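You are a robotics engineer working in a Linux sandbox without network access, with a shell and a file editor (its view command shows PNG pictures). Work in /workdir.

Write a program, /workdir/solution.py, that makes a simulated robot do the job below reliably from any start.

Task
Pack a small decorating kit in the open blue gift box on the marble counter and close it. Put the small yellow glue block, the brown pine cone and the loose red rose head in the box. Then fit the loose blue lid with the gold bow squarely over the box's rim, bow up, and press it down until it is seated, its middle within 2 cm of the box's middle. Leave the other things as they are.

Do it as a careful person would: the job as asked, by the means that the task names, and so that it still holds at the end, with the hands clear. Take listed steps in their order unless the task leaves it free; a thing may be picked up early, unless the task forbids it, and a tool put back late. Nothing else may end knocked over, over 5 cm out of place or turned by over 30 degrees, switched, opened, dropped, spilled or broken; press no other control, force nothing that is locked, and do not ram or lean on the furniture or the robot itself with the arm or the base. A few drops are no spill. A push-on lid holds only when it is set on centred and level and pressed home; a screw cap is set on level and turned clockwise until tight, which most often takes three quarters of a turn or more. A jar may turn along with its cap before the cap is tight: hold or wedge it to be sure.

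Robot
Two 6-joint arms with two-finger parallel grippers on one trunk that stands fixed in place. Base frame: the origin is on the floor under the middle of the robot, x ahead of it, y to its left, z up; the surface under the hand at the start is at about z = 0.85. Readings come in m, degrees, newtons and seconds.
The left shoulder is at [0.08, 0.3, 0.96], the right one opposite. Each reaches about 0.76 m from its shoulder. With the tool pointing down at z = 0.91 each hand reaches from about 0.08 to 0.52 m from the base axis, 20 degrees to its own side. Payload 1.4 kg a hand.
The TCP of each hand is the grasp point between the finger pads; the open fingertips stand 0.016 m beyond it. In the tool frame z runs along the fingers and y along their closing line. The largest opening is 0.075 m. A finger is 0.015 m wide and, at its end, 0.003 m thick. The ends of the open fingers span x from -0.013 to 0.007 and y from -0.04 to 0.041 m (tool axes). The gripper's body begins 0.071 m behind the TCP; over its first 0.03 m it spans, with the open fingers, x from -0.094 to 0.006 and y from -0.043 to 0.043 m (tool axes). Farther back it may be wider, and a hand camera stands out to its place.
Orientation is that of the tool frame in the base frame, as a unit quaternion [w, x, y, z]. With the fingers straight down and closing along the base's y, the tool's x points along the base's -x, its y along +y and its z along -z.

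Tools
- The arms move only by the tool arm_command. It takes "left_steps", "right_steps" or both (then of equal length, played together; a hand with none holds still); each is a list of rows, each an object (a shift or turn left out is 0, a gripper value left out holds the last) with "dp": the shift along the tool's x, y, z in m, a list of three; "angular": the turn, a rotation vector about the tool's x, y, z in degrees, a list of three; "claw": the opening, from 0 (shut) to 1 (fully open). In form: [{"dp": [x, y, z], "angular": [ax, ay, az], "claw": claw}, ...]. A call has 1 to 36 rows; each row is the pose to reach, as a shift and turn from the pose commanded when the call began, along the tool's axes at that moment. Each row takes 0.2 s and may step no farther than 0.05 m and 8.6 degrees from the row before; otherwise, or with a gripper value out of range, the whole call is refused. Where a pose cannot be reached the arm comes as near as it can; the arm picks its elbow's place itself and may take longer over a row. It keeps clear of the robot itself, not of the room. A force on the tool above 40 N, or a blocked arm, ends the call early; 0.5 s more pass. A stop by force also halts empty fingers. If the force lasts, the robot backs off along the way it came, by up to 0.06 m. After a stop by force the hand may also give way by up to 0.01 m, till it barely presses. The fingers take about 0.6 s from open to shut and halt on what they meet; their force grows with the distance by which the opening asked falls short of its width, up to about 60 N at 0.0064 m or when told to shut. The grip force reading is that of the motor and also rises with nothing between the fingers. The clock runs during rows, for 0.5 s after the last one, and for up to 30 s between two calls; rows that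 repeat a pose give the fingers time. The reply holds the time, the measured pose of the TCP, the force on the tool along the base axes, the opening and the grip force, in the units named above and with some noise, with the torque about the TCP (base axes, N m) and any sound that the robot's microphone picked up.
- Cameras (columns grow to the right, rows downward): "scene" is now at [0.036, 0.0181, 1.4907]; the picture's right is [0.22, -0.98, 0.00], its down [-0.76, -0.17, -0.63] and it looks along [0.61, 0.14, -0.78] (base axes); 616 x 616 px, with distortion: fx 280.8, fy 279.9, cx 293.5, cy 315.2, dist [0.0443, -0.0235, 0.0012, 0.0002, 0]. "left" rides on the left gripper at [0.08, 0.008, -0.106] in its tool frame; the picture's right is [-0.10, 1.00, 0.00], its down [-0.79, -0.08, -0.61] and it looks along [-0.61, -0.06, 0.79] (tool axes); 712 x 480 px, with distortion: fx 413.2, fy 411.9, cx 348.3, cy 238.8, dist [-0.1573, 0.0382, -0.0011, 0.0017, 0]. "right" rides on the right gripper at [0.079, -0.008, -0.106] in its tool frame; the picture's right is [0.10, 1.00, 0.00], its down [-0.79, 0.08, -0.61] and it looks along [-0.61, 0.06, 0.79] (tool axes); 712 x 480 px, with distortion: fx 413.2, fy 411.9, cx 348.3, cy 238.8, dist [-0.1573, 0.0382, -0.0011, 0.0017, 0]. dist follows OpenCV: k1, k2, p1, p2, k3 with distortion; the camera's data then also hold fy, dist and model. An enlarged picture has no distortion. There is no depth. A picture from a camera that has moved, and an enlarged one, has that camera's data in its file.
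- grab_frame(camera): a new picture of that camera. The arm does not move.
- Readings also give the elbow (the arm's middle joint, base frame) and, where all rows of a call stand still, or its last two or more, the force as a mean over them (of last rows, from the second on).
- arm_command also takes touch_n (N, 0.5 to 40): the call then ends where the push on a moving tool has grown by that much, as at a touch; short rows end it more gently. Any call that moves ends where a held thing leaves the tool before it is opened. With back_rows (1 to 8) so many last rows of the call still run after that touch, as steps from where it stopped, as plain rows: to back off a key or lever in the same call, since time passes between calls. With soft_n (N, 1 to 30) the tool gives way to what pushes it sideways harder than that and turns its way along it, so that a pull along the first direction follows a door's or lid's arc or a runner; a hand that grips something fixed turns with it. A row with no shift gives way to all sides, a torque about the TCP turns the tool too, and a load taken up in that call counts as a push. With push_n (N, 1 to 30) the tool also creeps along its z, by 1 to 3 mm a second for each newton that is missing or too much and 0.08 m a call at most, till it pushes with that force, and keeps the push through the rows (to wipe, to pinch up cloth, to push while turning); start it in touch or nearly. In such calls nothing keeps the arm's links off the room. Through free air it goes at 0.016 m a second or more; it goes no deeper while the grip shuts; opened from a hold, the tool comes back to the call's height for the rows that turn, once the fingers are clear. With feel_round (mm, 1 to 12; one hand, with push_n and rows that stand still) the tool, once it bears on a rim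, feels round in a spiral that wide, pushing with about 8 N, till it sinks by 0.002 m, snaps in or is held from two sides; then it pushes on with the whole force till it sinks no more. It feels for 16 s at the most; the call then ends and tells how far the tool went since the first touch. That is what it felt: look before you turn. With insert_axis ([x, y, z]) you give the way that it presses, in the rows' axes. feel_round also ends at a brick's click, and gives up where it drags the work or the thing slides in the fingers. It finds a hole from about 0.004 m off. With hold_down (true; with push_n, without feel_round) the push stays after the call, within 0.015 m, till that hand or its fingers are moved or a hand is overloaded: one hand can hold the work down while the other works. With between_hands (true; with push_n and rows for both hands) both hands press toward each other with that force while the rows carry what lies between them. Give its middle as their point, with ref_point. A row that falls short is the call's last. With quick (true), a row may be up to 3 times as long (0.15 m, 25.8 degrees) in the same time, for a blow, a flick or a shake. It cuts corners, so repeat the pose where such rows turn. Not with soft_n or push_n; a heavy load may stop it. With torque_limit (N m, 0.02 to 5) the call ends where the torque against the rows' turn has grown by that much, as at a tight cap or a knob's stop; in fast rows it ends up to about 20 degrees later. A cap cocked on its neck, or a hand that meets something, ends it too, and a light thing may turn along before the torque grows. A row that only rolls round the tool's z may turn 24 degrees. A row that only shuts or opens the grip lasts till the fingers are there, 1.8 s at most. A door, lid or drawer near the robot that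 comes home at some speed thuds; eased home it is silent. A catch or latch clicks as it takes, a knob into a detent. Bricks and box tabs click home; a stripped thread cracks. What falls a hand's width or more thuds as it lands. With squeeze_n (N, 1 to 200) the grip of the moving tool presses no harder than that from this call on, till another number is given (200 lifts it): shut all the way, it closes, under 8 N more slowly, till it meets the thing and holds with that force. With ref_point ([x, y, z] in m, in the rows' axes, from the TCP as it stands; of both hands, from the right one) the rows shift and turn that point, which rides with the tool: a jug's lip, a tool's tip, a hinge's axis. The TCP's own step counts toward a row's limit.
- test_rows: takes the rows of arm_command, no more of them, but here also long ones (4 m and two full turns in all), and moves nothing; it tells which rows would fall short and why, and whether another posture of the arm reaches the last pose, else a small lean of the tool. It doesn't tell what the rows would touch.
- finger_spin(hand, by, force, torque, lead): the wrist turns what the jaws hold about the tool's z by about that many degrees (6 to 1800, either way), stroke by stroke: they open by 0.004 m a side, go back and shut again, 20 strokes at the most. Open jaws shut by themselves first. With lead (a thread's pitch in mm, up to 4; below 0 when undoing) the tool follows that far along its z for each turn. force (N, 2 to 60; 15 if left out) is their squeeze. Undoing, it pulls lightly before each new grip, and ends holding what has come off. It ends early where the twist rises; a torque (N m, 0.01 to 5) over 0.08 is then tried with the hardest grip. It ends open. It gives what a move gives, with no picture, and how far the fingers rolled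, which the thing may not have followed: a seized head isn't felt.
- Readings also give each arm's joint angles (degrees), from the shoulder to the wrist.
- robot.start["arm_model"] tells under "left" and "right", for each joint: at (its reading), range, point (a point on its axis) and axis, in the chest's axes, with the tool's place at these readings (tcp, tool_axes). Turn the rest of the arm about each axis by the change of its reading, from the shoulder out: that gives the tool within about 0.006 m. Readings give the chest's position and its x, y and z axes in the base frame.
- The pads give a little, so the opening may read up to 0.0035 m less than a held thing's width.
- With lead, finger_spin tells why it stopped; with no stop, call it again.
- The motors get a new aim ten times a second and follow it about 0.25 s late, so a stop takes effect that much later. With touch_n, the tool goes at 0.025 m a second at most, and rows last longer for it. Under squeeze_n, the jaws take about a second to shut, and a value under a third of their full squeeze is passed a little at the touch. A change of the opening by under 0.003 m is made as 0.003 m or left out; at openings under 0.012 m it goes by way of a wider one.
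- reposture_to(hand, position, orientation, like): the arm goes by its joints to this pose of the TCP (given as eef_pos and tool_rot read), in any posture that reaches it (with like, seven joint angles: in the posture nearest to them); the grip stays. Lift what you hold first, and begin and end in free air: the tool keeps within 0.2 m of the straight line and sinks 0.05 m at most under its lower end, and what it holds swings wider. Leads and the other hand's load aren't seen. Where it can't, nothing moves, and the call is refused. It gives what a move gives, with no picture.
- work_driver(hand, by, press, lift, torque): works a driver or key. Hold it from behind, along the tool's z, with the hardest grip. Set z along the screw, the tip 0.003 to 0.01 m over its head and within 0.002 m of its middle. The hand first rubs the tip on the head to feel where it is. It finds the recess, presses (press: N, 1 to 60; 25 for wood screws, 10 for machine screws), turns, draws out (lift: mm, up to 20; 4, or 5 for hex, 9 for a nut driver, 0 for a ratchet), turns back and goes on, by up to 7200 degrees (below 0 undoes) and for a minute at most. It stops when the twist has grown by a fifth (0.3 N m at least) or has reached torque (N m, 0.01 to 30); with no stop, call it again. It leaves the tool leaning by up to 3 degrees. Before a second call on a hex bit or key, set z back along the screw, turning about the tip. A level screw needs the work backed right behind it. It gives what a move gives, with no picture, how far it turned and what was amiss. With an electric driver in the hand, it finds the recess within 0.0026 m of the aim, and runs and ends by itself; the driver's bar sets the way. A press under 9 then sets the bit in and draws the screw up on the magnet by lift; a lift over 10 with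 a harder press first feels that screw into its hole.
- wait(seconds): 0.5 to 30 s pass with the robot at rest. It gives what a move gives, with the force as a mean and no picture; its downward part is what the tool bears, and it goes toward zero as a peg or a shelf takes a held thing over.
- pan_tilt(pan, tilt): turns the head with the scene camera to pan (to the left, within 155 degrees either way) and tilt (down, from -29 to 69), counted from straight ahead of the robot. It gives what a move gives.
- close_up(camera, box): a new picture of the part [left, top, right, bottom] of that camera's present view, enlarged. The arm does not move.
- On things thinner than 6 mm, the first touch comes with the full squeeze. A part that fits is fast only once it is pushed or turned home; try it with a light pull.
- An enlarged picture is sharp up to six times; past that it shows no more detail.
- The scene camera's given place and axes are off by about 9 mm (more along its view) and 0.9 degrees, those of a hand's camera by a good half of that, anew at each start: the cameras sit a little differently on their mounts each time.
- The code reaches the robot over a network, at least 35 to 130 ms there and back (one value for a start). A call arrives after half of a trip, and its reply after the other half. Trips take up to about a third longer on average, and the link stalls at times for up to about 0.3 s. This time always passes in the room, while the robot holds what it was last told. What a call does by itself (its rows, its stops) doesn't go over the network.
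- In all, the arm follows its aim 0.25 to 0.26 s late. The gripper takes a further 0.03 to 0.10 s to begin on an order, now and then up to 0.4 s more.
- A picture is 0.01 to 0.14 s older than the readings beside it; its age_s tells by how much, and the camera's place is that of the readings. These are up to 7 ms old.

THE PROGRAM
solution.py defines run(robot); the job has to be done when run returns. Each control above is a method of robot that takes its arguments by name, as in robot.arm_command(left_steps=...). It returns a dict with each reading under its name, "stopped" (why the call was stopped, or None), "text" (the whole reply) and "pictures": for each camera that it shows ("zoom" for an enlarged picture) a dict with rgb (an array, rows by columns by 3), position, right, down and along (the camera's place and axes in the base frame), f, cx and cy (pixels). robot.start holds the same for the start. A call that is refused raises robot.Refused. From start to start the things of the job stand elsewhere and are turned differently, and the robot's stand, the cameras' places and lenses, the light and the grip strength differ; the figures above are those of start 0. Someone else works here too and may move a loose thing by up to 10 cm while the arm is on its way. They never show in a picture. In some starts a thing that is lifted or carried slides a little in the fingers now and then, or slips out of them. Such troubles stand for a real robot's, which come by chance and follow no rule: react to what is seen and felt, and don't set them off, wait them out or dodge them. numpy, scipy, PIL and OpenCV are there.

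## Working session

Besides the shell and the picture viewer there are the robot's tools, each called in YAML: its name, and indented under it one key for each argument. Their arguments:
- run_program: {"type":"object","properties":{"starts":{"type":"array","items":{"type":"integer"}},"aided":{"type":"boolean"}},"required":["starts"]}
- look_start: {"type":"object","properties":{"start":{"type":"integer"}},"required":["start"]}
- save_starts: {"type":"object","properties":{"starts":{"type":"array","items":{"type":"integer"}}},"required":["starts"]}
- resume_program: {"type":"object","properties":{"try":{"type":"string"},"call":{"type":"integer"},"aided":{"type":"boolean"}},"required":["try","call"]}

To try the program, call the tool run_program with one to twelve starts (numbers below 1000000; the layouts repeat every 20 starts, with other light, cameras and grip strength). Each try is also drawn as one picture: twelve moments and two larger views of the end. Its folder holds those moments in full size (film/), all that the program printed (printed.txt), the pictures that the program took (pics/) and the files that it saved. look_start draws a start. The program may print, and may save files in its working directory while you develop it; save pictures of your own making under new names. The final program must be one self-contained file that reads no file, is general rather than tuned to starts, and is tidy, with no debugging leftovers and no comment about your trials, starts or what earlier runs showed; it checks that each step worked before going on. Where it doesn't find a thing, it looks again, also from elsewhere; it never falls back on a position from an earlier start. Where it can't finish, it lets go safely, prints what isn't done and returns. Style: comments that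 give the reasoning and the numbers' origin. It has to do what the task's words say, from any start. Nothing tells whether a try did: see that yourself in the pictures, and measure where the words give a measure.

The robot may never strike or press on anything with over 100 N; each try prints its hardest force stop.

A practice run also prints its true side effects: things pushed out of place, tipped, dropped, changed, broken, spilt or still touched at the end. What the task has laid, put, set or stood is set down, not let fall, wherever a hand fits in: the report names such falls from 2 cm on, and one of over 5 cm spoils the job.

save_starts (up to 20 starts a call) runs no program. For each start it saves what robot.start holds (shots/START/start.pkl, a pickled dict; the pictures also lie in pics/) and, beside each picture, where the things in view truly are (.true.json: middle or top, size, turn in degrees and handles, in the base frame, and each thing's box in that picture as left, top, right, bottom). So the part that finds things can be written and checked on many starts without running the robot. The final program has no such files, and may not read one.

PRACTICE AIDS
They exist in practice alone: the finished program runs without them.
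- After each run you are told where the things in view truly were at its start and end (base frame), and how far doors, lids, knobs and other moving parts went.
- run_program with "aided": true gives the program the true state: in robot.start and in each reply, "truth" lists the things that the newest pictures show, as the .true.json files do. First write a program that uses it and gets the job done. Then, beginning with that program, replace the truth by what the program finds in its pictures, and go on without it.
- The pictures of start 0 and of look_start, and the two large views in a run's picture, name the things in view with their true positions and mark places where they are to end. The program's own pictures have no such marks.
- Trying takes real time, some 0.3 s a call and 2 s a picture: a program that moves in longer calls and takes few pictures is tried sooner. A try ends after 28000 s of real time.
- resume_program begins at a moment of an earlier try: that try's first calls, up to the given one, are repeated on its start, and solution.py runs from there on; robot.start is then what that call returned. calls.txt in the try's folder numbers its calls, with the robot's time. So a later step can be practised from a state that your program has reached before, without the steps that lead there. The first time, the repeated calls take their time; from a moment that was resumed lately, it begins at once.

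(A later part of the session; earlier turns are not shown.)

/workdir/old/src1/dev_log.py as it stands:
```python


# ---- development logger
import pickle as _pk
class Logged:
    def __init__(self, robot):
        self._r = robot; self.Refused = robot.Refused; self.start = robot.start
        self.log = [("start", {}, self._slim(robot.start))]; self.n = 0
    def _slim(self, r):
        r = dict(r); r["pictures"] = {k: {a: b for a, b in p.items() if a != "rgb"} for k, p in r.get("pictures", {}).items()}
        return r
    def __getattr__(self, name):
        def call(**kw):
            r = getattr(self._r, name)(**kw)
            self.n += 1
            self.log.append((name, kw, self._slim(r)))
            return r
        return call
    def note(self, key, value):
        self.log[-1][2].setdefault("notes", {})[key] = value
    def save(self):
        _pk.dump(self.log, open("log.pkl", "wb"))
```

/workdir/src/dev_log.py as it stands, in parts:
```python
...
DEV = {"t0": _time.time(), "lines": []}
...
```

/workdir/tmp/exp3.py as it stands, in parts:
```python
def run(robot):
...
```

```bash
cd /workdir; cat src/f_plan.py src/g_eyes.py
```

```text
# ---------------------------------------------------------------- planning

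FINGER_POINTS = wire(finger_pieces(0.002), 0.015)
BODY_POINTS = wire([BODY], 0.02)
OUTER_POINTS = wire([MOTOR, STALK, CAMERA], 0.025)
RISE = 0.125        # a way up from a grip is this high, which takes a load over the box's rim
WAY = np.array([0, 0.1, 0.22, 0.36, 0.5, 0.65, 0.8, 1])


def away(link, poses, amount, lift, back, side, lean):
    """Poses moved up, back toward the arm's base and sideways, and leant outward, by an amount."""
    outward = turn(2, link.bearing(poses[..., :3, 3]))
    shift = outward @ vectors(-back * amount, side * amount, lift * amount)[..., None]
    rot = outward @ turn(1, -lean * amount) @ np.swapaxes(outward, -1, -2)
    return frame(rot @ poses[..., :3, :3], poses[..., :3, 3] + shift[..., 0])


def way_up(link, pose, back, side, lean):
    """The way from a grip into free air, for one grip or many.

    It begins square to the closing line, so that the fingers slide past what lies between them.
    """
    pose = pose[..., None, :, :]
    way = away(link, pose, WAY, RISE, *(np.asarray(part)[..., None] for part in (back, side, lean)))
    closing = pose[..., :3, 1]
    across = np.sum((way - pose)[..., :3, 3] * closing, -1) * ramp(WAY, 0.7, 0.25)
    return shifted(way, -across[..., None] * closing)


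class Planner:
    """Chooses poses and ways for an arm, among the things as they are now believed to stand.

    Costs are about 1 for a mild drawback; one over FAILS means a touch or a pose out of reach.
    """

    FAILS = 12

    def __init__(self, arm, things):
        self.arm, self.link = arm, arm.link
        self.solids = {}
        self.waiting = sum(not thing.packed for thing in things if not thing.edges) - 1
        for thing in things:
            if thing.anchor is not None and not thing.holder:
                top = carry(thing.pose, thing.hull)[:, 2].max()
                self.solids[thing.name] = (thing.pose, [thing.half] * 2, thing.corner, top)
                if isinstance(thing, Lid):
                    self.solids["bow"] = (thing.pose, [0.015, 0.043], 0.01, top + 0.023)
        # The other things on the counter are not modelled. They stand round the working area,
        # so all that lies 0.11 m beyond or beside the job's things counts as 0.1 m high.
        x, y = np.array([thing.middle[:2] for thing in things if thing.anchor is not None]).T
        for name, place in (("far", (x.max() + 0.61, 0)), ("right", (0.85, y.min() - 0.61)),
                            ("left", (0.85, y.max() + 0.65))):
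            self.solids[name] = (standing(*place, 0), [0.5, 0.5], 0.0, TABLE + 0.1)

    def gap(self, points, skip=(), inside=False):
        """The least distance of points from the solids; with `inside`, the box is hollow.

        The counter's height is known far better than the rest, so it gets 8 mm of credit.
        """
        x, y, z = np.moveaxis(np.float32(points), -1, 0)
        gap = z - np.float32(TABLE + inside * BOX_FLOOR - 0.008)
        for name, (pose, half, corner, top) in self.solids.items():
            hollow = inside and name == Box.name
            if name in skip:
                continue
            near = z < top + 0.03
            if not hollow:
                size = norm(half) + 0.03
                near &= (abs(x - float(pose[0, 3])) < size) & (abs(y - float(pose[1, 3])) < size)
            local = np.c_[x[near] - pose[0, 3], y[near] - pose[1, 3]] @ turn(2, yaw_of(pose))[:2, :2]
            u, v = (abs(local) - half + corner).T
            flat = np.where((u > 0) & (v > 0), np.hypot(u, v), np.maximum(u, v)) - corner
            flat, over = -flat - BOX_WALL if hollow else flat, z[near] - top
            gap[near] = np.minimum(gap[near], np.where(
                (flat > 0) & (over > 0), np.hypot(flat, over), np.maximum(flat, over)))
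        return gap.min(-1)

    def strain(self, way, width, load=None, held=None, skip=(), inside=False, wanted=0.012):
        """The cost of each pose on ways, for coming near things or the ends of the arm's range.

        `held` is the pose of the load in the tool's axes; `skip` names solids that may be touched.
        """
        spread = np.sign(FINGER_POINTS) * [0, 0.5, 0]
        fingers = FINGER_POINTS + spread * (np.asarray(width)[..., None, None, None] - 0.002)
        postures = self.arm.posture(way)
        gaps = [self.gap(carry(way, fingers), skip, inside),
                self.gap(carry(way, BODY_POINTS), skip, inside),
                self.gap(carry(way, OUTER_POINTS)),
                self.gap(self.link.joints(postures)[..., 2:, :] - LINK_RADIUS * UP)]
        if load:
            gaps.append(self.gap(carry(way @ held[..., None, :, :], load.bulk), skip, inside))
        # Either term is 9 where nothing is left to spare.
        return (np.square(3 * np.maximum(1 - np.min(gaps, 0) / wanted, 0))
                + np.square(3 * np.maximum(1 - self.link.room(postures) / 0.015, 0)))

    def route(self, goal):
        """A way from the tool to a goal: straight in the joints, with a hump where one is needed."""
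        arm, along_way = self.arm, np.linspace(0, 1, 17)
        first, last = arm.posture(arm.tool), arm.posture(goal)
        straight = arm.pose(first + (1 - np.cos(np.pi * along_way))[:, None] / 2 * (last - first))
        hump = np.sin(np.pi * along_way)
        held = inverse(arm.tool) @ arm.load.pose if arm.load else None

        def ways(lift, back, lean):
            return away(self.link, straight, hump, lift[:, None], back[:, None], 0, lean[:, None])

        def cost(lift, back, lean):
            strain = self.strain(ways(lift, back, lean), arm.width, arm.load, held, wanted=0.025)
            # The ends are given, so only what is worse than they are counts.
            allowed = np.maximum(strain[:, :1] * (1 - along_way) ** 4, strain[:, -1:] * along_way ** 4)
            return np.maximum(strain - allowed, 0).max(1) + 5 * (lift + abs(back)) + abs(lean)

        if cost(*np.zeros((3, 1)))[0] < 0.3:
            return straight
        best, least = cheapest(cost, [(0, 0.15), (-0.03, 0.12), (-0.3, 0.6)], 8)
        if least > self.FAILS:
            raise Trouble(f"the {arm.side} arm has no free way")
        return ways(*best[:, None])[0]

    def lookout(self, point, slant):
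        """A pose from which the hand's camera sees a point past the fingers.

        The hand is turned by about `slant` from the arm's plane.
        """
        def poses(turned, pitch, bank, distance):
            rot = pointing(self.link.bearing(point) + turned, pitch, bank)
            return frame(rot, point - (rot @ vectors(-0.033, 0, distance)[..., None])[..., 0])

        def cost(turned, pitch, bank, distance):
            strain = self.strain(poses(turned, pitch, bank, distance)[:, None], OPEN, wanted=0.04)
            return (strain[:, 0] + 4 * ((turned - slant) ** 2 + (pitch - 0.25) ** 2 + bank ** 2)
                    + 10 * distance)

        return poses(*cheapest(cost, [(-1.3, 1.3), (-0.3, 1.1), (-0.6, 0.6), (0.14, 0.25)], 20)[0])

    # A way up is chosen by how far it goes back and sideways, and how much the hand leans out.
    WAY_RANGES = [(-0.02, 0.11), (-0.04, 0.04), (-0.1, 0.35)]

    def picks(self, item, turned, pitch, bank, width, back, side, lean):
        """Ways up from grips on an item, and their costs."""
        heading = self.link.bearing(item.middle) + turned
        if item.period:
            heading = heading - wrapped(heading - yaw_of(item.pose), item.period)
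        rot = pointing(heading, pitch, bank)
        # The middle of the pads goes to the item's waist, if the tips then clear the counter.
        point = np.r_[item.middle[:2], item.pose[2, 3] + item.waist] - rot @ [-0.003, 0, 0.004]
        tips = (rot[:, 2] * [0.006, 1, 0.016]).T
        lowest = point[:, 2] - abs(tips[0]) - abs(tips[1]) * width / 2 + tips[2]
        point[:, 2] += np.maximum(item.pose[2, 3] + 0.004 - lowest, 0)
        way = way_up(self.link, frame(rot, point), back, side, lean)
        cost = (self.strain(way, width, skip=[item.name]).max(1) + 0.4 * (turned**2 + pitch**2)
                + 0.5 * (bank / item.bank) ** 2 + ((OPEN - width) / 0.015) ** 2
                + 100 * (side**2 + (back - RISE * np.sin(pitch)) ** 2) + 3 * lean**2)
        return way, cost

    def drops(self, item, box, held, u, v, turned, tip, bank, fall, back, side, lean):
        """Ways up from places in the box for an item with a given hold, and their costs."""
        upright = np.swapaxes(held[..., :3, :3], -1, -2)       # the tool, if the item stands
        heading = np.arctan2(upright[..., 1, 1], upright[..., 0, 1]) - np.pi / 2
        rot = (turn(2, self.link.bearing(box.middle) + turned) @ turn(0, bank) @ turn(1, -tip)
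               @ turn(2, -heading))
        sunk = (item.hull @ rot[:, 2].T).min(0)
        place = carry(box.pose, vectors(u, v, BOX_FLOOR + fall - sunk))
        way = way_up(self.link, frame(rot, place) @ inverse(held), back, side, lean)
        # The places farthest from the shoulder are filled first: they get shut in later.
        nearness = norm(box.middle[:2] - self.link.base[:2]) + 0.05 - norm(
            place[:, :2] - self.link.base[:2])
        cost = (self.strain(way, item.width + 0.008, item, held, [item.name], True, 0.008).max(1)
                + self.waiting * (10 * nearness + 40 * (0.06 - np.hypot(u, v))) + 0.2 * turned**2
                + (tip**2 + bank**2) / item.lean**2 + (fall / 0.006) ** 2 + 3 * lean**2
                + 50 * (side**2 + back**2))
        return way, cost

    def drop_ranges(self, item):
        # A fall of 20 mm no longer counts as setting down; 12 mm leaves room for error.
        return [(-0.042, 0.042), (-0.042, 0.042), (-1.9, 1.9), (-item.lean, 2 * item.lean),
                (-item.lean, item.lean), (0, 0.012)] + self.WAY_RANGES

    def pick(self, item, box):
        """The way up from a grip that also lets the item into the box; its opening and cost."""
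        ranges = [(-1.9, 1.9), (-0.3, 0.95), (-item.bank, item.bank),
                  (2 * item.half + 0.012, OPEN)] + self.WAY_RANGES

        def cost(*values):
            way, taking = self.picks(item, *values[:7])
            return taking + self.drops(item, box, inverse(way[:, 0]) @ item.pose, *values[7:])[1]

        best, least = cheapest(cost, ranges + self.drop_ranges(item), 70)
        way, taking = self.picks(item, *best[:7, None])
        return way[0], best[3], taking[0], least

    def drop(self, item, box):
        """The way up from the best place in the box for the item in the hand, and its cost."""
        held = inverse(self.arm.tool) @ item.pose
        best, least = cheapest(lambda *values: self.drops(item, box, held, *values)[1],
                               self.drop_ranges(item), 60)
        self.last = best  #DEV
        return self.drops(item, box, held, *best[:, None])[0][0], least

    def bow_ways(self, lid, places, grips, skip):
        """The cost of coming straight down to places of the lid, with grips on its bow."""
        way = shifted((places @ grips)[:, None], np.array([0, HOVER / 2, HOVER])[:, None] * UP)
        return self.strain(way, BOW_OPENING, lid, inverse(grips), [lid.name, "bow"] + skip).max(1)

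    def lid_move(self, lid, source, target, skip, pitch, end, twist):
        """The cost of taking the lid from one place to another.

        The open fingers may come down with a twist, since the lid turns to them as they shut.
        """
        grips = bow_grip(pitch, end)
        source = source @ frame(turn(2, twist))
        return (self.bow_ways(lid, source, grips, [])
                + self.strain((source @ grips @ STAND_OFF)[:, None], OPEN)[:, 0]
                + self.bow_ways(lid, target, grips, skip) + 2 * pitch**2 + 15 * twist**2)

    LID_RANGES = [(0.1, 1.1), (-0.49, 1.49), (-0.35, 0.35)]


HOVER = 0.05            # height over its seat from which the lid comes down: 2 cm over the rim
BOW_OPENING = 0.05
STAND_OFF = frame(pos=(0, 0, -0.06))    # from here the hand's camera sees the whole lid


def bow_grip(pitch, end):
    """Tool poses on the bow's knot in the lid's frame, from either end of the bow.

    The pads close across the ribbon of the loops, and the tips stay 2.5 mm over the lid's top.
    """
    rot = pointing(BOW_SKEW + (np.round(end) - 0.5) * np.pi, pitch)
    point = -rot @ [-0.003, 0, 0.006]
    point[..., 2] = LID_HIGH + 0.0025 + 0.016 * np.cos(pitch) + 0.005 * np.sin(pitch)
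    return frame(rot, point)


def seat(box, quarter):
    """The pose of the seated lid, for a number of quarter turns."""
    return box.pose @ frame(turn(2, np.round(quarter) * np.pi / 2), LID_SEAT * UP)


def hook(seated, toward):
    """The lid's way onto the box, from above its seat, with the corner nearest to a point first.

    Coming straight down would need the lid within 1.5 mm. So it comes tilted by 9 degrees and
    6 mm wide, till that corner hangs 8 mm under the rim while the next ones are 7 mm over it.
    It then moves in until the skirt has pushed the light box 4 mm along, which squares the two,
    and keeps it pushed while it is levelled. This forgives 6 mm of error every way.
    """
    out = np.r_[np.sign(carry(inverse(seated), [toward])[0, :2]), 0]
    corner, rim = LID_HALF * out, BOX_HIGH - LID_SEAT
    # Tilt in degrees, the corner's offset outward, and its height over the rim.
    stages = [(9, 0.006, 0.012), (9, 0.006, -0.008), (9, -0.0056, -0.008), (5, -0.0066, -0.013),
              (1, -0.0076, -0.017), (0, -0.007, -0.022), (0, -0.007, -rim)]
    steps = [np.r_[offset * out + (rim + height) * UP, tilt * DEGREE * np.cross(UP, out) / norm(out)]
             for tilt, offset, height in stages]
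    return seated @ nudged(frame(pos=corner), steps) @ frame(pos=-corner)


# ---------------------------------------------------------------- keeping track of the things

class Eyes:
    """Takes pictures, finds the things in them and passes what they show to the belief."""

    def __init__(self, robot, belief, arms, things):
        self.robot, self.belief, self.arms, self.things = robot, belief, arms, things
        self.box = things[0]
        belief.reset("head", np.r_[0.006, 0.006, 0.009, [0.6 * DEGREE] * 3])

    def head_view(self, picture):
        told = camera_pose(picture)
        return View(picture, lambda: told @ nudged(np.eye(4), self.belief["head"]))

    def wide(self):
        self.whole = self.head_view(self.robot.grab_frame(camera="scene")["pictures"]["scene"])
        return self.whole

    def close(self, point, radius=0.125):
        """An enlarged scene picture of what lies round a point."""
        view, pose = self.whole, self.whole.camera()
        half = radius * view.focal[0] / norm(point - pose[:3, 3])
        size = np.array(view.cool.shape[::-1])
        centre = np.clip(view.project(point, pose), half + 1, size - half - 1)
        box = np.int32(np.r_[centre - half, centre + half]).tolist()
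        return self.head_view(self.robot.close_up(camera="scene", box=box)["pictures"]["zoom"])

    def in_box(self, pose):
        return abs((inverse(self.box.pose) @ pose)[:2, 3]).max() < BOX_HALF

    def layer(self, view, thing, anywhere=False):
        """Hides what stands before a thing in a view, and gives the layer of its colour."""
        view.pose = view.camera()
        eye, pieces = view.pose[:3, 3], []
        for arm in self.arms:
            gripper, rest = arm.pieces()
            own = norm(eye - arm.tool[:3, 3]) < 0.16
            pieces += gripper if own else gripper + rest
        for other in self.things:
            if other is thing or other.anchor is None:
                continue
            if other is self.box and not anywhere and thing.middle[2] < TABLE + BOX_HIGH \
                    and not thing.edges and self.in_box(thing.pose):
                pieces += [carry(other.pose, wall)
                           for wall in other.patches(view.eye_in(other.pose))[0]]
            elif anywhere or norm(other.middle - eye) < norm(thing.middle - eye) and not (
                    other is self.box and thing.pose[2, 3] > TABLE + 0.05):
                pieces += [carry(other.pose, piece)
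                           for piece in [other.hull] + other.patches(view.eye_in(other.pose))[1]]
        view.hide(pieces)
        return (view.colour(thing.colour) - 0.5) * (1 - view.hidden)

    @staticmethod
    def turns(thing, pose, step):
        """A pose turned through all the looks that the thing has."""
        return pose @ frame(turn(2, np.arange(-thing.period / 2, thing.period / 2 + 1e-3, step)))

    def sight(self, view, thing, reach=0.11):
        """Looks for a thing within `reach` of where it should be, and learns from it if it's there."""
        layer, pose = self.layer(view, thing), thing.pose
        resting = not thing.holder and pose[2, 3] < TABLE + 0.01
        if thing.edges and view.eye_in(pose)[2] < thing.high + 0.03:
            return False                 # seen edge-on, its outline says too little
        if not (thing.edges and thing.holder):
            # The outline changes with the place, so the wide search is followed by a narrow one.
            for width, step in ((reach, 10 * DEGREE), (0.015, 4 * DEGREE)):
                match = Match(view, layer, thing, self.turns(thing, pose, step), width)
                pose = match.pose
            say("  match", thing.name, round(match.score, 2), round(match.seen, 2))  #DEV
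            if match.seen < 0.4 or match.score < 0.5 * match.seen:
                return False
        if thing.edges:
            miss, pose = self.fitted(view, thing, pose)
            if not miss:
                return False
        else:
            # An item's outline gives its middle to about 1.5 mm, less well where part is hidden.
            spread = 0.0015 * view.focal[0] / norm(thing.middle - view.pose[:3, 3]) / match.seen**3

            def miss():
                turned = wrapped(yaw_of(thing.pose) - yaw_of(pose), thing.period or np.pi)
                return np.r_[(view.project(thing.middle, view.camera()) - match.pixel) / spread,
                             bool(thing.period and resting) * turned / (5 * DEGREE)]

        before = thing.pose  #DEV
        if not self.belief.learn(miss, 6):
            # Too far off to be an error of the cameras: the thing has been moved, or has slid.
            say("  MOVED", thing.name, (pose[:3, 3] - before[:3, 3]) * 1000, miss())  #DEV
            if resting:
                thing.stand(pose, height=thing.pose[2, 3])
            else:
                thing.free(pose if thing.edges else thing.pose, 0.01, thing.holder)
            if not self.belief.learn(miss, 12):
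                return False
        say("  saw", thing.name, thing.pose[:3, 3] * 1000, round(np.degrees(yaw_of(thing.pose)), 1), "moved", (thing.pose - before)[:3, 3] * 1000, "miss", miss())  #DEV
        return True

    @staticmethod
    def fitted(view, thing, pose):
        """The measurement that the edges of the box or the lid give, if enough of them show."""
        fit = max((Fit(view, thing, pose, reach) for reach in (20, 8)), key=lambda fit: fit.count)
        say("  fit", thing.name, round(fit.share, 2), fit.count)  #DEV
        if fit.share < 0.45 or fit.count < 30:
            return None, pose
        # Neighbouring edge points err alike, so they count as 0.5 px; the model itself is good
        # to 0.3 mm, 0.2 degrees and, as to the distance that its size gives, 0.3 per cent.
        floor = np.diag(np.repeat([0.0003, 0.2 * DEGREE], 3) ** 2)
        ray = 0.003 * (fit.pose - view.pose)[:3, 3]
        floor[:3, :3] += np.outer(ray, ray)
        cov = 0.25 * np.linalg.inv(fit.weight + 1e-3 * np.eye(6)) + floor
        root, taken = np.linalg.inv(np.linalg.cholesky(cov)), view.pose

        def miss():
            step = difference(taken @ inverse(view.camera()) @ thing.pose, fit.pose)
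            return root @ step

        # Of the turns that look alike, the one nearest to the belief is meant.
        off = yaw_of(inverse(fit.pose) @ thing.pose)
        fit.pose = fit.pose @ frame(turn(2, off - wrapped(off, thing.period)))
        return miss, fit.pose

    def search(self, view, thing):
        """Looks for a thing all over the part of the counter that the arms can reach."""
        layer = self.layer(view, thing, anywhere=True)
        matches = [Match(view, layer, thing, self.turns(thing, standing(x, y, 0), 10 * DEGREE), 0.05)
                   for x, y in product(np.arange(0.36, 0.77, 0.08), np.arange(-0.44, 0.53, 0.08))]
        matches.sort(key=lambda match: -match.score)
        say("  search", thing.name, [(round(m.score, 2), (m.pose[:2, 3] * 1000).round().tolist()) for m in matches[:4]])  #DEV
        for match in matches[:4]:
            if match.score > 0.35:
                thing.stand(match.pose)
                if self.sight(self.close(thing.middle) if view is self.whole else view, thing, 0.03):
                    return True
        thing.anchor = None
        return False
```

```bash
cd /workdir; cat src/h_job.py src/dev_log.py tmp/exp3.py tmp/lib2.py
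```

```text
# ---------------------------------------------------------------- the job

class Job:
    def __init__(self, robot):
        self.robot, belief = robot, Belief()
        self.left, self.right = self.arms = [Arm(robot, side, belief) for side in ("left", "right")]
        self.things = [kind(belief) for kind in (Box, Lid, Glue, Cone, Rose)]
        self.box, self.lid, *self.items = self.things
        self.eyes = Eyes(robot, belief, self.arms, self.things)
        self.nearest = np.inf
        DEV["job"] = self  #DEV

    def planner(self, arm):
        return Planner(arm, self.things)

    def travel(self, arm, goal):
        arm.go(self.planner(arm).route(goal))

    @staticmethod
    def berth(arm):
        """Where a hand waits: high and to its own side, out of the scene camera's way."""
        side = np.sign(arm.link.base[1])
        return frame(pointing(side * 0.6, 0.6), [0.29, side * 0.46, TABLE + 0.21])

    def park(self, arm):
        if norm(arm.tool[:3, 3] - self.berth(arm)[:3, 3]) > 0.03:
            self.travel(arm, self.berth(arm))

    def begin(self):
        """Clears the view. Nothing on the counter near the hands is higher than the box."""
        for arm in self.arms:
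            arm.view(self.robot.start["pictures"][arm.side])
            arm.go(between(arm.tool, away(arm.link, arm.tool, 1, 0.13, 0.02, 0, 0.2)))
            arm.view()
            arm.go(between(arm.tool, self.berth(arm)))
        self.robot.pan_tilt(pan=0, tilt=50)
        view = self.eyes.wide()
        for thing in self.things:
            self.eyes.search(view, thing)

    def inspect(self, arm, thing, slant):
        """Shows a thing to a hand's camera, which also tells that arm's offsets."""
        self.travel(arm, self.planner(arm).lookout(thing.middle, slant))
        return self.check(arm, thing)

    def check(self, arm, *things):
        """Looks at things with the scene camera and a hand's; True if the first one was seen."""
        view, seen = arm.view(), []
        for thing in things:
            seen.append(self.eyes.sight(self.eyes.close(thing.middle), thing)
                        | self.eyes.sight(view, thing))
        return seen[0]


# ---- development logger
import pickle as _pk, time as _time
DEV = {"t0": _time.time(), "lines": []}
np.set_printoptions(suppress=True, linewidth=220, precision=1)
def say(*a):
    print("[%3d %s]" % (DEV["log"].n if "log" in DEV else 0, DEV["log"].pic if "log" in DEV else ""), *a, flush=True)
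class Logged:
    def __init__(self, robot):
        self.truth = {}; self._r = robot; self.Refused = robot.Refused; self.start = robot.start
        self.log = [("start", {}, self._slim(robot.start))]; self.n = 0; self.pic = ""
        DEV["log"] = self
    def _slim(self, r):
        r = dict(r); r["pictures"] = {k: {a: b for a, b in p.items() if a != "rgb"} for k, p in r.get("pictures", {}).items()}
        for t in r.get("truth", []) or []:
            if hasattr(self, "truth"): self.truth[t["name"]] = t
        return r
    def __getattr__(self, name):
        def call(**kw):
            r = getattr(self._r, name)(**kw)
            self.n += 1
            if "camera" in kw: self.pic = kw["camera"][0] + ("z" if name == "close_up" else "")
            self.log.append((name, kw, self._slim(r)))
            if name == "arm_command":
                extra = [l for l in r["text"].split("\n") if not l.startswith(("t:", "left", "right", "chest", "head"))]
                if r["stopped"] or extra: say("REPLY", r["stopped"], [e[:300] for e in extra if not e.startswith("tru")])
            return r
        return call
    def note(self, key, value):
        self.log[-1][2].setdefault("notes", {})[key] = value
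    def save(self):
        _pk.dump(self.log, open("log.pkl", "wb"))
        say("real time %.0f s" % (_time.time() - DEV["t0"]))
def true_of(name):
    t = DEV["log"].truth.get(name)
    return t and (t["centre"], t["yaw"], t["tilt"], t["foot_top_z"])

def run(robot):
    robot = Logged(robot)
    try:
        job = Job(robot); job.begin(); arm = job.left; lid, box = job.lid, job.box; eyes = job.eyes
        job.inspect(arm, box, 0.4); job.inspect(arm, lid, -0.5)
        P = job.planner(arm)
        best, c = cheapest(lambda q, *v: P.lid_move(lid, lid.pose[None], seat(box, q), [box.name], *v), [(-.49, 3.49)] + P.LID_RANGES, 25)
        say("lid plan", best * [1, 57, 1, 57], c)
        G = bow_grip(best[1], best[2]); tw = frame(turn(2, best[3]))
        job.travel(arm, lid.pose @ tw @ G @ STAND_OFF); job.check(arm, lid)
        arm.open(BOW_OPENING)
        goal = lid.pose @ tw @ G; arm.go(between(arm.tool, goal), 0.012); say("err", difference(goal, arm.tool) * 1000); arm.settle(goal); say("err", difference(goal, arm.tool) * 1000)
        arm.shut(200); say("width", arm.width * 1000)
        lid.free(arm.tool @ inverse(G), 0.003, arm); arm.load = lid
        arm.go(between(arm.tool, shifted(arm.tool, HOVER * UP)), 0.015)
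        eyes.sight(arm.view(), lid); say("held vs plan", difference(inverse(arm.tool) @ lid.pose, inverse(G)) * 1000)
        aim = lambda p: p @ inverse(lid.pose) @ arm.tool
        rel = lambda: difference(lid.pose, seat(box, best[0])) * np.repeat([1000, 57.3], 3)
        def tr():
            a, b = true_of("box lid"), true_of("gift box"); return "TRUE", (np.array(a[0]) - b[0]) * 1000 - [0, 0, 47.3], (a[1] - b[1] + 45) % 90 - 45, a[2], "box", b
        job.travel(arm, aim(shifted(seat(box, best[0]), HOVER * UP)))
        for k in range(2):
            v = eyes.close(box.middle + 0.07 * UP, 0.14); eyes.sight(v, box); eyes.sight(v, lid); say("rel", rel(), *tr())
            if k == 0: arm.go(between(arm.tool, aim(hook(seat(box, best[0]), arm.link.base)[0])), 0.015)
        say("held vs plan", difference(inverse(arm.tool) @ lid.pose, inverse(G)) * 1000)
        way = aim(hook(seat(box, best[0]), arm.link.base)); arm.settle(way[0])
        for p in way[1:]:
            st = arm.move(p, 0.004); v = eyes.close(box.middle + 0.07 * UP, 0.14)
            say("err", difference(p, arm.tool) * 1000, "rel", rel(), arm.reply["left_mean force"], *tr())
        for f in (4, 8, 12, 16, 20, 25, 30):
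            st = arm.press(way[-1], f); v = eyes.close(box.middle + 0.07 * UP, 0.14)
            say("press", f, st, "err", difference(way[-1], arm.tool) * 1000, arm.reply["left_mean force"], *tr())
            if st: break
        arm.press(arm.tool, 0); arm.open(BOW_OPENING); lid.free(lid.pose, 0.005); arm.load = None
        arm.go(between(arm.tool, shifted(arm.tool, HOVER * UP)), 0.015); job.park(arm)
        v = eyes.close(box.middle + 0.07 * UP, 0.14); eyes.sight(v, box, 0.02); eyes.sight(v, lid, 0.02); say("rel", rel(), *tr())
    finally:
        robot.save()
import glob,json,pickle,os,re,time,sys
from PIL import Image
for f in sorted(glob.glob('/workdir/src/[a-z]_*.py')): exec(compile(open(f).read(),f,'exec'))
say=lambda *a: print(*a)
DEV={}
np.set_printoptions(suppress=True,linewidth=200,precision=2)
def loadpic(path):
    p=json.load(open(path[:-4]+'.json')); p['rgb']=np.array(Image.open(path).convert('RGB')); return p
def loadrun(d):
    log=pickle.load(open(d+'/log.pkl','rb'))
    files=sorted(glob.glob(d+'/pics/*.png')); files=[f for f in files if not os.path.basename(f).startswith('000')]
    it=iter(files); out=[]; last={}
    for name,kw,r in log:
        for k,v in r.items():
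            if k.startswith(('left_','right_')): last[k]=v
        if name in('grab_frame','close_up'):
            out.append(dict(file=next(it),cam=kw['camera'],kind=name,reply=r,state=dict(last),pic=list(r['pictures'].values())[0]))
    return log,out
def getpic(e):
    p=dict(e['pic']); p['rgb']=np.array(Image.open(e['file']).convert('RGB')); return p
def toolpose(r,h):
    q=r[h+'_tool_rot']; return frame(Rotation.from_quat([q[1],q[2],q[3],q[0]]).as_matrix(),r[h+'_eef_pos'])
def truepose(t): return standing(t['centre'][0],t['centre'][1],np.radians(t['yaw']+90*(t['name']=='box lid')))
def truth(s): return {t['name'].replace('box lid','lid'):t for f in glob.glob(f'/workdir/shots/{s}/pics/*.true.json') for t in json.load(open(f))['things']}
def toldview(p): return View(p,lambda:camera_pose(p))
STARTS=[s for s in range(20) if s!=3]
def sheet(ims,cols,scale=1,out='/workdir/tmp/m.png'):
    w=max(i.shape[1] for i in ims);h=max(i.shape[0] for i in ims)
    M=np.zeros((h*((len(ims)+cols-1)//cols),w*cols,3),np.uint8)
    for k,i in enumerate(ims): M[k//cols*h:k//cols*h+i.shape[0],k%cols*w:k%cols*w+i.shape[1]]=i
    if scale!=1: M=cv2.resize(M,None,fx=scale,fy=scale,interpolation=cv2.INTER_AREA if scale<1 else cv2.INTER_CUBIC)
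    Image.fromarray(M).save(out)
def layers(v):
    im=np.zeros(v.rgb.shape,np.float32)+30
    for n,c in dict(blue=(0,80,255),yellow=(255,255,0),brown=(0,255,160),red=(255,0,0)).items(): im+=v.colour(n)[...,None]*np.array(c)
    return im.clip(0,255).astype(np.uint8)
```

```bash
cd /workdir; sed -i 's/arm.reply\["left_mean force"\]/arm.reply.get("left_mean force", arm.reply["left_force"])/g' tmp/exp3.py; cat > build.sh <<'EOF'
#!/bin/bash
# dev build: ./build.sh tmp/exp.py ; final build: ./build.sh final
cd /workdir
if [ "$1" = final ]; then
  cat src/[a-z]_*.py src/run.py | grep -v '#DEV' > solution.py
else
  cat src/[a-z]_*.py src/dev_log.py "$1" > solution.py
fi
python -m py_compile solution.py && wc -l solution.py
EOF
chmod +x build.sh; ./build.sh tmp/exp3.py
```

```text
1328 solution.py
```

run_program:
  starts: [1,4]
  aided: true

```text
start 1: the program ran to its end; ended at 101 s after 70 calls; force stops 0; side effects: none; picture: runs/009_start1/film.png
truly, at the start (base frame, m): glue block middle [0.42, -0.129, 0.861], turned -20.0 degrees; gift box middle [0.467, -0.007, 0.898], turned -175.0 degrees; pine cone middle [0.63, -0.172, 0.878], turned -174.0 degrees; rose head middle [0.51, -0.176, 0.867], turned -89.0 degrees; box lid middle [0.491, 0.21, 0.876], turned 47.0 degrees; fern bunch middle [0.57, -0.582, 0.894], turned -90.0 degrees; fallen leaf middle [0.689, 0.057, 0.852], turned -90.0 degrees; fallen leaf middle [0.741, -0.059, 0.852], turned 60.0 degrees; fallen leaf middle [0.74, 0.035, 0.852], turned -40.0 degrees
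truly, at the end (base frame, m): glue block middle [0.42, -0.129, 0.861], turned -20.0 degrees; gift box middle [0.479, -0.011, 0.899], turned -173.0 degrees; pine cone middle [0.63, -0.172, 0.878], turned -174.0 degrees; rose head middle [0.51, -0.176, 0.867], turned -89.0 degrees; box lid middle [0.478, -0.011, 0.947], turned -83.0 degrees; rose petal middle [0.416, -0.613, 0.851], turned 110.0 degrees; fern bunch middle [0.57, -0.582, 0.894], turned -90.0 degrees; dye pail middle [0.529, -0.737, 0.925], turned -90.0 degrees; rose petal middle [0.672, 0.453, 0.852], turned -100.0 degrees; bouquet in orange paper middle [0.126, -0.862, 1.093], turned -90.0 degrees
truly, parts that move: blue tape dispenser roll turns from 0 (shut) to 360 (open) degrees: -0 at the start, -0 to -0 on the way, -0 at the end
  0.1 -0.1] [-8.4, 4.9, -3.8] TRUE [-1.   1.   0.7] 0.0 0 box ([0.48, -0.012, 0.899], -174.0, 0, [0.85, 0.947])
[ 51 sz] err [-0.7  1.4 -3.5  8.2  5.5 -6.4] rel [ 8.6 -8.2  3.5 -0.5 -0.3  0.4] [6.6, -2.7, 3.4] TRUE [-1.   0.   0.7] 0.0 0 box ([0.48, -0.012, 0.899], -174.0, 0, [0.85, 0.947])
[ 53 sz] press 4 None err [-0.1 -0.9 -1.   0.9 -1.  -1.9] [-1.01, 0.57, 5.52] TRUE [-1.   1.   0.7] 0.0 0 box ([0.479, -0.012, 0.898], -174.0, 0, [0.85, 0.947])
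[ 55 sz] press 8 None err [ 0.7 -2.1  1.5 -7.8 -5.  -4. ] [1.51, -0.82, 11.58] TRUE [0.  0.  0.7] 1.0 0 box ([0.478, -0.01, 0.898], -174.0, 0, [0.849, 0.946])
[ 57 sz] press 12 None err [  1.5  -2.4   2.6 -14.   -8.   -3.2] [1.38, -0.66, 13.92] TRUE [ 0.   1.  -0.3] 1.0 0 box ([0.478, -0.01, 0.898], -174.0, 0, [0.849, 0.946])
[ 59 sz] press 16 None err [  2.7  -3.3   4.4 -18.1 -14.7   0. ] [-0.99, 0.87, 16.38] TRUE [ 0.   1.  -0.3] 0.0 0 box ([0.478, -0.01, 0.898], -173.0, 0, [0.849, 0.946])
[ 61 sz] press 20 None err [  3.8  -4.3   7.1 -24.9 -22.2   0.4] [-2.27, 1.33, 19.49] TRUE [ 0.   1.  -0.3] 0.0 0 box ([0.478, -0.01, 0.898], -173.0, 0, [0.849, 0.946])
[ 63 sz] press 25 None err [  4.3  -4.9  11.2 -33.8 -31.3   1.4] [-0.36, -0.08, 24.23] TRUE [ 0.   1.  -0.3] 0.0 0 box ([0.478, -0.01, 0.898], -173.0, 0, [0.849, 0.946])
[ 64 sz] REPLY stopped in row 5 (left hand): the arm was blocked; the commanded pose is now the measured one ['stops so far: 1', 'stopped in row 5 (left hand): the arm was blocked; the commanded pose is now the measured one']
[ 65 sz] press 30 stopped in row 5 (left hand): the arm was blocked; the commanded pose is now the measured one err [-1.   0.3  0.3  8.9  6.8  3.6] [-0.26, 0.15, 27.83] TRUE [-1.   1.   0.7] 0.0 0 box ([0.48, -0.012, 0.898], -173.0, 0, [0.85, 0.947])
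[ 66 sz] REPLY None ['stops so far: 1']
[ 67 sz] REPLY None ['stops so far: 1']
[ 68 sz] REPLY None ['stops so far: 1']
[ 69 sz] REPLY None ['stops so far: 1']
[ 70 sz]   match gift box 0.53 0.54
[ 70 sz]   fit gift box 0.97 36
[ 70 sz]   MOVED gift box [13.4 -4.6 -2. ] [ -8.4   9.1 -10.6  -3.2 -27.1 -10.3]
[ 70 sz]   saw gift box [473.8 -18.1 850. ] 6.5 moved [11.7 -4.3  0. ] miss [-1.   0.3  0.   0.6  0.3  0. ]
[ 70 sz]   match lid 0.73 1.0
[ 70 sz]   fit lid 0.78 118
[ 70 sz]   saw lid [471.1 -19.2 923.3] -173.7 moved [-0.3  1.1  2.9] miss [ 0.2 -0.  -0.1 -0.  -0.  -0. ]
[ 70 sz] rel [-2.7 -0.1  3.7 -0.1  0.6 -0.1] TRUE [-1.   0.   0.7] 0.0 0 box ([0.479, -0.011, 0.899], -173.0, 0, [0.85, 0.947])
[ 70 sz] real time 210 s

start 4: the program ran to its end; ended at 92 s after 67 calls; force stops 0; side effects: none; picture: runs/009_start4/film.png
truly, at the start (base frame, m): glue block middle [0.418, -0.082, 0.861], turned -52.0 degrees; gift box middle [0.482, 0.073, 0.898], turned 36.0 degrees; pine cone middle [0.539, -0.125, 0.878], turned 107.0 degrees; rose head middle [0.607, -0.204, 0.867], turned 18.0 degrees; box lid middle [0.48, 0.363, 0.876], turned -116.0 degrees; fern bunch middle [0.57, -0.532, 0.894], turned -90.0 degrees; dye pail middle [0.529, -0.687, 0.925], turned -90.0 degrees; rose petal middle [0.672, 0.503, 0.852], turned -100.0 degrees; fallen leaf middle [0.689, 0.107, 0.852], turned -90.0 degrees
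truly, at the end (base frame, m): glue block middle [0.418, -0.082, 0.861], turned -52.0 degrees; gift box middle [0.492, 0.071, 0.899], turned 36.0 degrees; pine cone middle [0.539, -0.125, 0.878], turned 107.0 degrees; rose head middle [0.607, -0.204, 0.867], turned 18.0 degrees; box lid middle [0.492, 0.072, 0.947], turned 125.0 degrees; rose petal middle [0.416, -0.563, 0.851], turned 110.0 degrees; fern bunch middle [0.57, -0.532, 0.894], turned -90.0 degrees; dye pail middle [0.529, -0.687, 0.925], turned -90.0 degrees; bouquet in orange paper middle [0.126, -0.812, 1.093], turned -90.0 degrees; rose petal middle [0.672, 0.503, 0.852], turned -100.0 degrees
truly, parts that move: blue tape dispenser roll turns from 0 (shut) to 360 (open) degrees: -0 at the start, -0 to -0 on the way, -0 at the end
] TRUE [-4.   0.  32.7] -1.0 9 box ([0.488, 0.071, 0.899], 36.0, 0, [0.85, 0.947])
[ 42 sz] err [-1.2  1.  -5.2  0.4 11.5  2. ] rel [10.6 -2.5 27.9 -0.8 -5.6 -0.1] [-6.1, 3.8, -3.3] TRUE [-2.  -1.  25.7] 0.0 6 box ([0.493, 0.07, 0.899], 36.0, 0, [0.85, 0.947])
[ 44 sz] err [-1.6 -0.3  5.9 -0.6 -2.5  6.6] rel [12.1 -1.3  5.8 -0.1 -0.8 -0.4] [-5.1, 1.7, -2.9] TRUE [-1.   0.   3.7] 0.0 1 box ([0.496, 0.07, 0.899], 36.0, 0, [0.85, 0.947])
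[ 46 sz] err [-0.6  0.5 -2.1  4.3  8.8  3.1] rel [10.8 -2.2  7.1 -0.2 -0.5 -0.2] [-5.5, 2.7, -2.8] TRUE [-1.   0.   4.7] 0.0 1 box ([0.495, 0.07, 0.899], 36.0, 0, [0.85, 0.947])
[ 48 sz] err [-1.   1.  -1.8  5.7  5.1 -3.5] rel [11.  -2.8  1.8 -0.3 -0.3  0.2] [5.2, -2.3, 6.2] TRUE [-1.  -1.   1.7] 0.0 0 box ([0.495, 0.07, 0.898], 36.0, 0, [0.85, 0.947])
[ 50 sz] press 4 None err [ 0.4 -0.4 -0.8  0.8  1.   0.2] [-3.1, 1.06, 4.52] TRUE [-1.   1.   0.7] 0.0 0 box ([0.494, 0.07, 0.898], 36.0, 0, [0.85, 0.947])
[ 52 sz] press 8 None err [ 1.1 -0.9  1.  -1.8 -4.3  0.7] [3.1, -1.68, 11.03] TRUE [-1.   0.   0.7] 0.0 0 box ([0.493, 0.071, 0.898], 36.0, 0, [0.849, 0.946])
[ 54 sz] press 12 None err [ 1.  -1.2  2.  -6.5 -8.6  2.6] [0.12, -0.67, 13.72] TRUE [-1.   0.  -0.3] 0.0 0 box ([0.493, 0.071, 0.898], 36.0, 0, [0.849, 0.946])
[ 56 sz] press 16 None err [  1.7  -1.3   3.4  -7.5 -10.7   1.9] [0.21, -0.9, 17.21] TRUE [-1.   0.  -0.3] 0.0 0 box ([0.493, 0.071, 0.898], 36.0, 0, [0.849, 0.946])
[ 58 sz] press 20 None err [  2.7  -2.1   5.7 -11.  -17.7   2.6] [-0.66, -0.45, 19.97] TRUE [-1.   1.  -0.3] 0.0 0 box ([0.493, 0.071, 0.898], 36.0, 0, [0.849, 0.946])
[ 60 sz] press 25 None err [  3.8  -2.7   7.9 -15.5 -26.9   2.5] [-0.94, -0.59, 23.85] TRUE [-1.   1.   0.7] 0.0 0 box ([0.493, 0.071, 0.897], 36.0, 0, [0.849, 0.946])
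[ 62 sz] press 30 None err [  4.1  -2.7  13.7 -22.9 -37.2   1.4] [-2.82, 0.56, 25.81] TRUE [0.  1.  0.7] 0.0 0 box ([0.492, 0.071, 0.897], 36.0, 0, [0.849, 0.946])
[ 67 sz]   match gift box 0.45 0.43
[ 67 sz]   fit gift box 0.88 42
[ 67 sz]   MOVED gift box [12.5 -1.2 -2.9] [ -8.2  10.  -22.1   2.1  -9.7   1.5]
[ 67 sz]   saw gift box [491.   72.4 850. ] 35.5 moved [10.6 -1.6  0. ] miss [-1.2  0.1  0.3  0.5  0.2 -0. ]
[ 67 sz]   match lid 0.71 1.0
[ 67 sz]   fit lid 0.68 103
[ 67 sz]   saw lid [488.6  73.2 923. ] -144.5 moved [ 0.5 -0.3  0.8] miss [ 0.  0. -0. -0.  0.  0.]
[ 67 sz] rel [-2.1  0.5  3.4  0.1 -0.2  0. ] TRUE [0.  1.  0.7] -1.0 0 box ([0.492, 0.071, 0.899], 36.0, 0, [0.85, 0.947])
[ 67 sz] real time 195 s
```

```bash
cd /workdir; grep -v "match\|fit " runs/009_start1/printed.txt | tail -42 | head -26| cut -c1-260; echo; grep -v "match\|fit " runs/009_start4/printed.txt | tail -30 | head -16 | cut -c1-260; cat runs/009_start1/calls.txt | tail -30 | cut -c1-200
```

```text
[ 16 sz]   saw gift box [461.4 -13.9 850. ] 4.9 moved [-0.2  0.1  0. ] miss [ 0.5 -0.4  0.7 -0.1 -0.1 -0.1]
[ 16 sz]   saw gift box [464.8 -12.5 850. ] 4.7 moved [3.5 1.4 0. ] miss [-0.  -0.   0.   0.1 -0.1  0.2]
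[ 19 sz]   saw lid [490.4 204.5 850. ] -43.7 moved [-0.1 -0.1  0. ] miss [ 0.8  0.2  0.1  0.6 -0.1  0. ]
[ 19 sz]   saw lid [487.3 204.1 850. ] -43.5 moved [-3.1 -0.4  0. ] miss [ 0.1 -0.   0.1 -0.4  0.2 -0.1]
[ 19 sz] lid plan [ 2.  33.4  1.3 -0. ] 1.6863963274952192
[ 22 sz]   saw lid [487.2 204.1 850. ] -43.5 moved [-0.1 -0.   0. ] miss [ 0.  -0.2  0.1 -0.   0.3 -0.1]
[ 22 sz]   saw lid [487.1 203.5 850. ] -43.5 moved [-0.1 -0.5  0. ] miss [ 0.1  0.2 -0.1 -0.4 -0.4 -0.2]
[ 24 sz] err [-0.6  0.7 -4.   4.2  9.8 -0.2]
[ 26 sz] err [-1.1  0.3 -0.3  0.   3.7 -0.5]
[ 28 sz] width 17.0
[ 30 l]   saw lid [487.4 204.7 897.2] -42.0 moved [-0.2  0.8 -1. ] miss [-0. -0.  0. -0. -0. -0.]
[ 30 l] held vs plan [  0.1   0.5   1.1 -18.9  -2.9 -18. ]
[ 33 sz]   saw gift box [462.5 -13.6 850. ] 4.9 moved [ 0.1 -0.3  0. ] miss [-0.5  0.7  1.4  0.3 -0.7 -0. ]
[ 33 sz]   saw lid [465.9 -12.6 973.8] -174.7 moved [-1.6  1.3 -0.9] miss [ 0.3 -0.  -0.1 -0.6 -0.2 -0. ]
[ 33 sz] rel [ 3.6  0.9 54.2  0.2 -0.6  0.3] TRUE [ 5.   1.  52.7] 1.0 1 box ([0.467, -0.007, 0.898], -175.0, 0, [0.85, 0.947])
[ 35 sz]   saw gift box [462.1 -13.7 850. ] 4.9 moved [-0.2 -0.2  0. ] miss [-1.2  0.7  0.1  0.5  1.4  0.1]
[ 35 sz]   saw lid [448.7  -8.1 967. ] -175.5 moved [-2.  -1.9 -0.2] miss [ 0.4  0.2  0.   0.1 -0.6  0.5]
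[ 35 sz] rel [-13.5   5.6  47.4  -4.8  -5.8  -0.6] TRUE [-15.    8.   45.7] -1.0 7 box ([0.467, -0.007, 0.898], -175.0, 0, [0.85, 0.947])
[ 35 sz] held vs plan [  0.2   0.5   1.1 -16.8   1.6 -17.5]
[ 41 sz] err [-0.5 -0.3 -0.9  1.1  7.4  0.6] rel [-6.6  6.5 35.3 -5.9 -7.3 -0. ] [0.7, -1.1, -1.4] TRUE [-8.  10.  33.7] 0.0 9 box ([0.467, -0.007, 0.898], -175.0, 0, [0.85, 0.947])
[ 43 sz] err [ 0.9 -1.8 -3.9 -1.6 -1.2  1.8] rel [ 4.2 -2.5 38.2 -5.7 -6.8 -0.1] [-6.0, 2.5, -3.3] TRUE [-2.   4.  35.7] 0.0 9 box ([0.473, -0.009, 0.899], -175.0, 0, [0.85, 0.947])
[ 45 sz] err [-0.1  0.  -1.1  6.1  0.7 -4.8] rel [ 7.  -6.1 23.7 -3.6 -3.9  0.3] [-5.4, 4.1, -3.3] TRUE [-1.   1.  20.7] 1.0 5 box ([0.477, -0.01, 0.899], -175.0, 0, [0.85, 0.947])
[ 47 sz] err [-1.1  0.2 -1.8  3.1 10.1 -1.1] rel [ 9.8 -7.3 13.5 -0.8 -1.3  0.1] [-4.8, 4.1, -2.5] TRUE [ 0.   0.  10.7] 0.0 2 box ([0.48, -0.012, 0.899], -174.0, 0, [0.85, 0.947])
[ 49 sz] err [-0.4  0.4  1.3 -1.  -1.3  2.6] rel [ 7.9 -6.7  3.7  0.1  0.1 -0.1] [-8.4, 4.9, -3.8] TRUE [-1.   1.   0.7] 0.0 0 box ([0.48, -0.012, 0.899], -174.0, 0, [0.85, 0.947])
[ 51 sz] err [-0.7  1.4 -3.5  8.2  5.5 -6.4] rel [ 8.6 -8.2  3.5 -0.5 -0.3  0.4] [6.6, -2.7, 3.4] TRUE [-1.   0.   0.7] 0.0 0 box ([0.48, -0.012, 0.899], -174.0, 0, [0.85, 0.947])
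[ 53 sz] press 4 None err [-0.1 -0.9 -1.   0.9 -1.  -1.9] [-1.01, 0.57, 5.52] TRUE [-1.   1.   0.7] 0.0 0 box ([0.479, -0.012, 0.898], -174.0, 0, [0.85, 0.947])

[ 24 sz] err [  3.2   1.6   1.2   2.4 -13.8   0.8]
[ 25 sz] err [-0.2  0.1  0.5 -1.1  1.7 -0.5]
[ 27 sz] width 15.100000000000001
[ 29 l]   saw lid [479.3 367.9 898.4] -18.1 moved [ 0.6  1.8 -0.5] miss [-0.  -0.1  0.  -0.  -0.  -0.1]
[ 29 l] held vs plan [  -1.4   -0.1    0.7  -55.4   -1.3 -131.5]
[ 31 sz]   saw gift box [480.8  74.  850. ] 36.0 moved [ 0.1 -0.4  0. ] miss [-1.   0.2  1.5  0.3 -0.7  0.1]
[ 31 sz]   saw lid [482.3  79.6 971.5] -143.6 moved [-0.5  4.9 -0.8] miss [ 0.4 -0.4 -0.3 -0.8 -0.   0. ]
[ 31 sz] rel [ 2.2  5.5 51.9  0.7 -0.4  0.4] TRUE [ 3.   5.  50.7] 1.0 1 box ([0.482, 0.073, 0.898], 36.0, 0, [0.85, 0.947])
[ 33 sz]   saw gift box [480.1  73.9 850. ] 36.1 moved [ 0.  -0.3  0. ] miss [-1.1  0.1  1.2 -0.   0.1  0.1]
[ 33 sz]   saw lid [467.6  76.6 967.6] -143.7 moved [-0.2 -0.4  0.2] miss [ 0.3 -0.1 -0.3 -0.8 -0.2  0.1]
[ 33 sz] rel [-12.7   2.6  48.   -0.6  -7.9  -0. ] TRUE [-15.    3.   45.7] 0.0 8 box ([0.482, 0.073, 0.898], 36.0, 0, [0.85, 0.947])
[ 33 sz] held vs plan [  -1.     0.     0.2  -56.8    4.1 -130.7]
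[ 38 sz] err [ 0.5  0.8 -1.2  1.6 -3.4  2.7] rel [-10.2   0.6  35.6  -1.5  -8.7  -0.1] [4.1, -3.0, 2.5] TRUE [-13.    1.   33.7] -1.0 9 box ([0.482, 0.073, 0.898], 36.0, 0, [0.85, 0.947])
[ 40 sz] err [ 1.7 -0.4 -0.9  3.3 -1.4  3.4] rel [ 4.9 -0.8 35.3 -1.6 -8.8 -0.2] [-4.7, 1.3, -3.7] TRUE [-4.   0.  32.7] -1.0 9 box ([0.488, 0.071, 0.899], 36.0, 0, [0.85, 0.947])
[ 42 sz] err [-1.2  1.  -5.2  0.4 11.5  2. ] rel [10.6 -2.5 27.9 -0.8 -5.6 -0.1] [-6.1, 3.8, -3.3] TRUE [-2.  -1.  25.7] 0.0 6 box ([0.493, 0.07, 0.899], 36.0, 0, [0.85, 0.947])
[ 44 sz] err [-1.6 -0.3  5.9 -0.6 -2.5  6.6] rel [12.1 -1.3  5.8 -0.1 -0.8 -0.4] [-5.1, 1.7, -2.9] TRUE [-1.   0.   3.7] 0.0 1 box ([0.496, 0.07, 0.899], 36.0, 0, [0.85, 0.947])
41 65.3 s close_up
42 67.8 s arm_command
43 67.9 s close_up
44 70.4 s arm_command
45 70.5 s close_up
46 72.6 s arm_command
47 72.7 s close_up
48 74.6 s arm_command
49 74.7 s close_up
50 76.2 s arm_command
51 76.3 s close_up
52 77.9 s arm_command
53 78.1 s close_up
54 79.5 s arm_command
55 79.6 s close_up
56 81.1 s arm_command
57 81.2 s close_up
58 82.7 s arm_command
59 82.8 s close_up
60 84.3 s arm_command
61 84.4 s close_up
62 86.0 s arm_command
63 86.2 s close_up
64 88.1 s arm_command
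65 88.2 s close_up
66 89.6 s arm_command
67 90.9 s arm_command
68 92.9 s arm_command
69 100.4 s arm_command
70 100.5 s close_up
```

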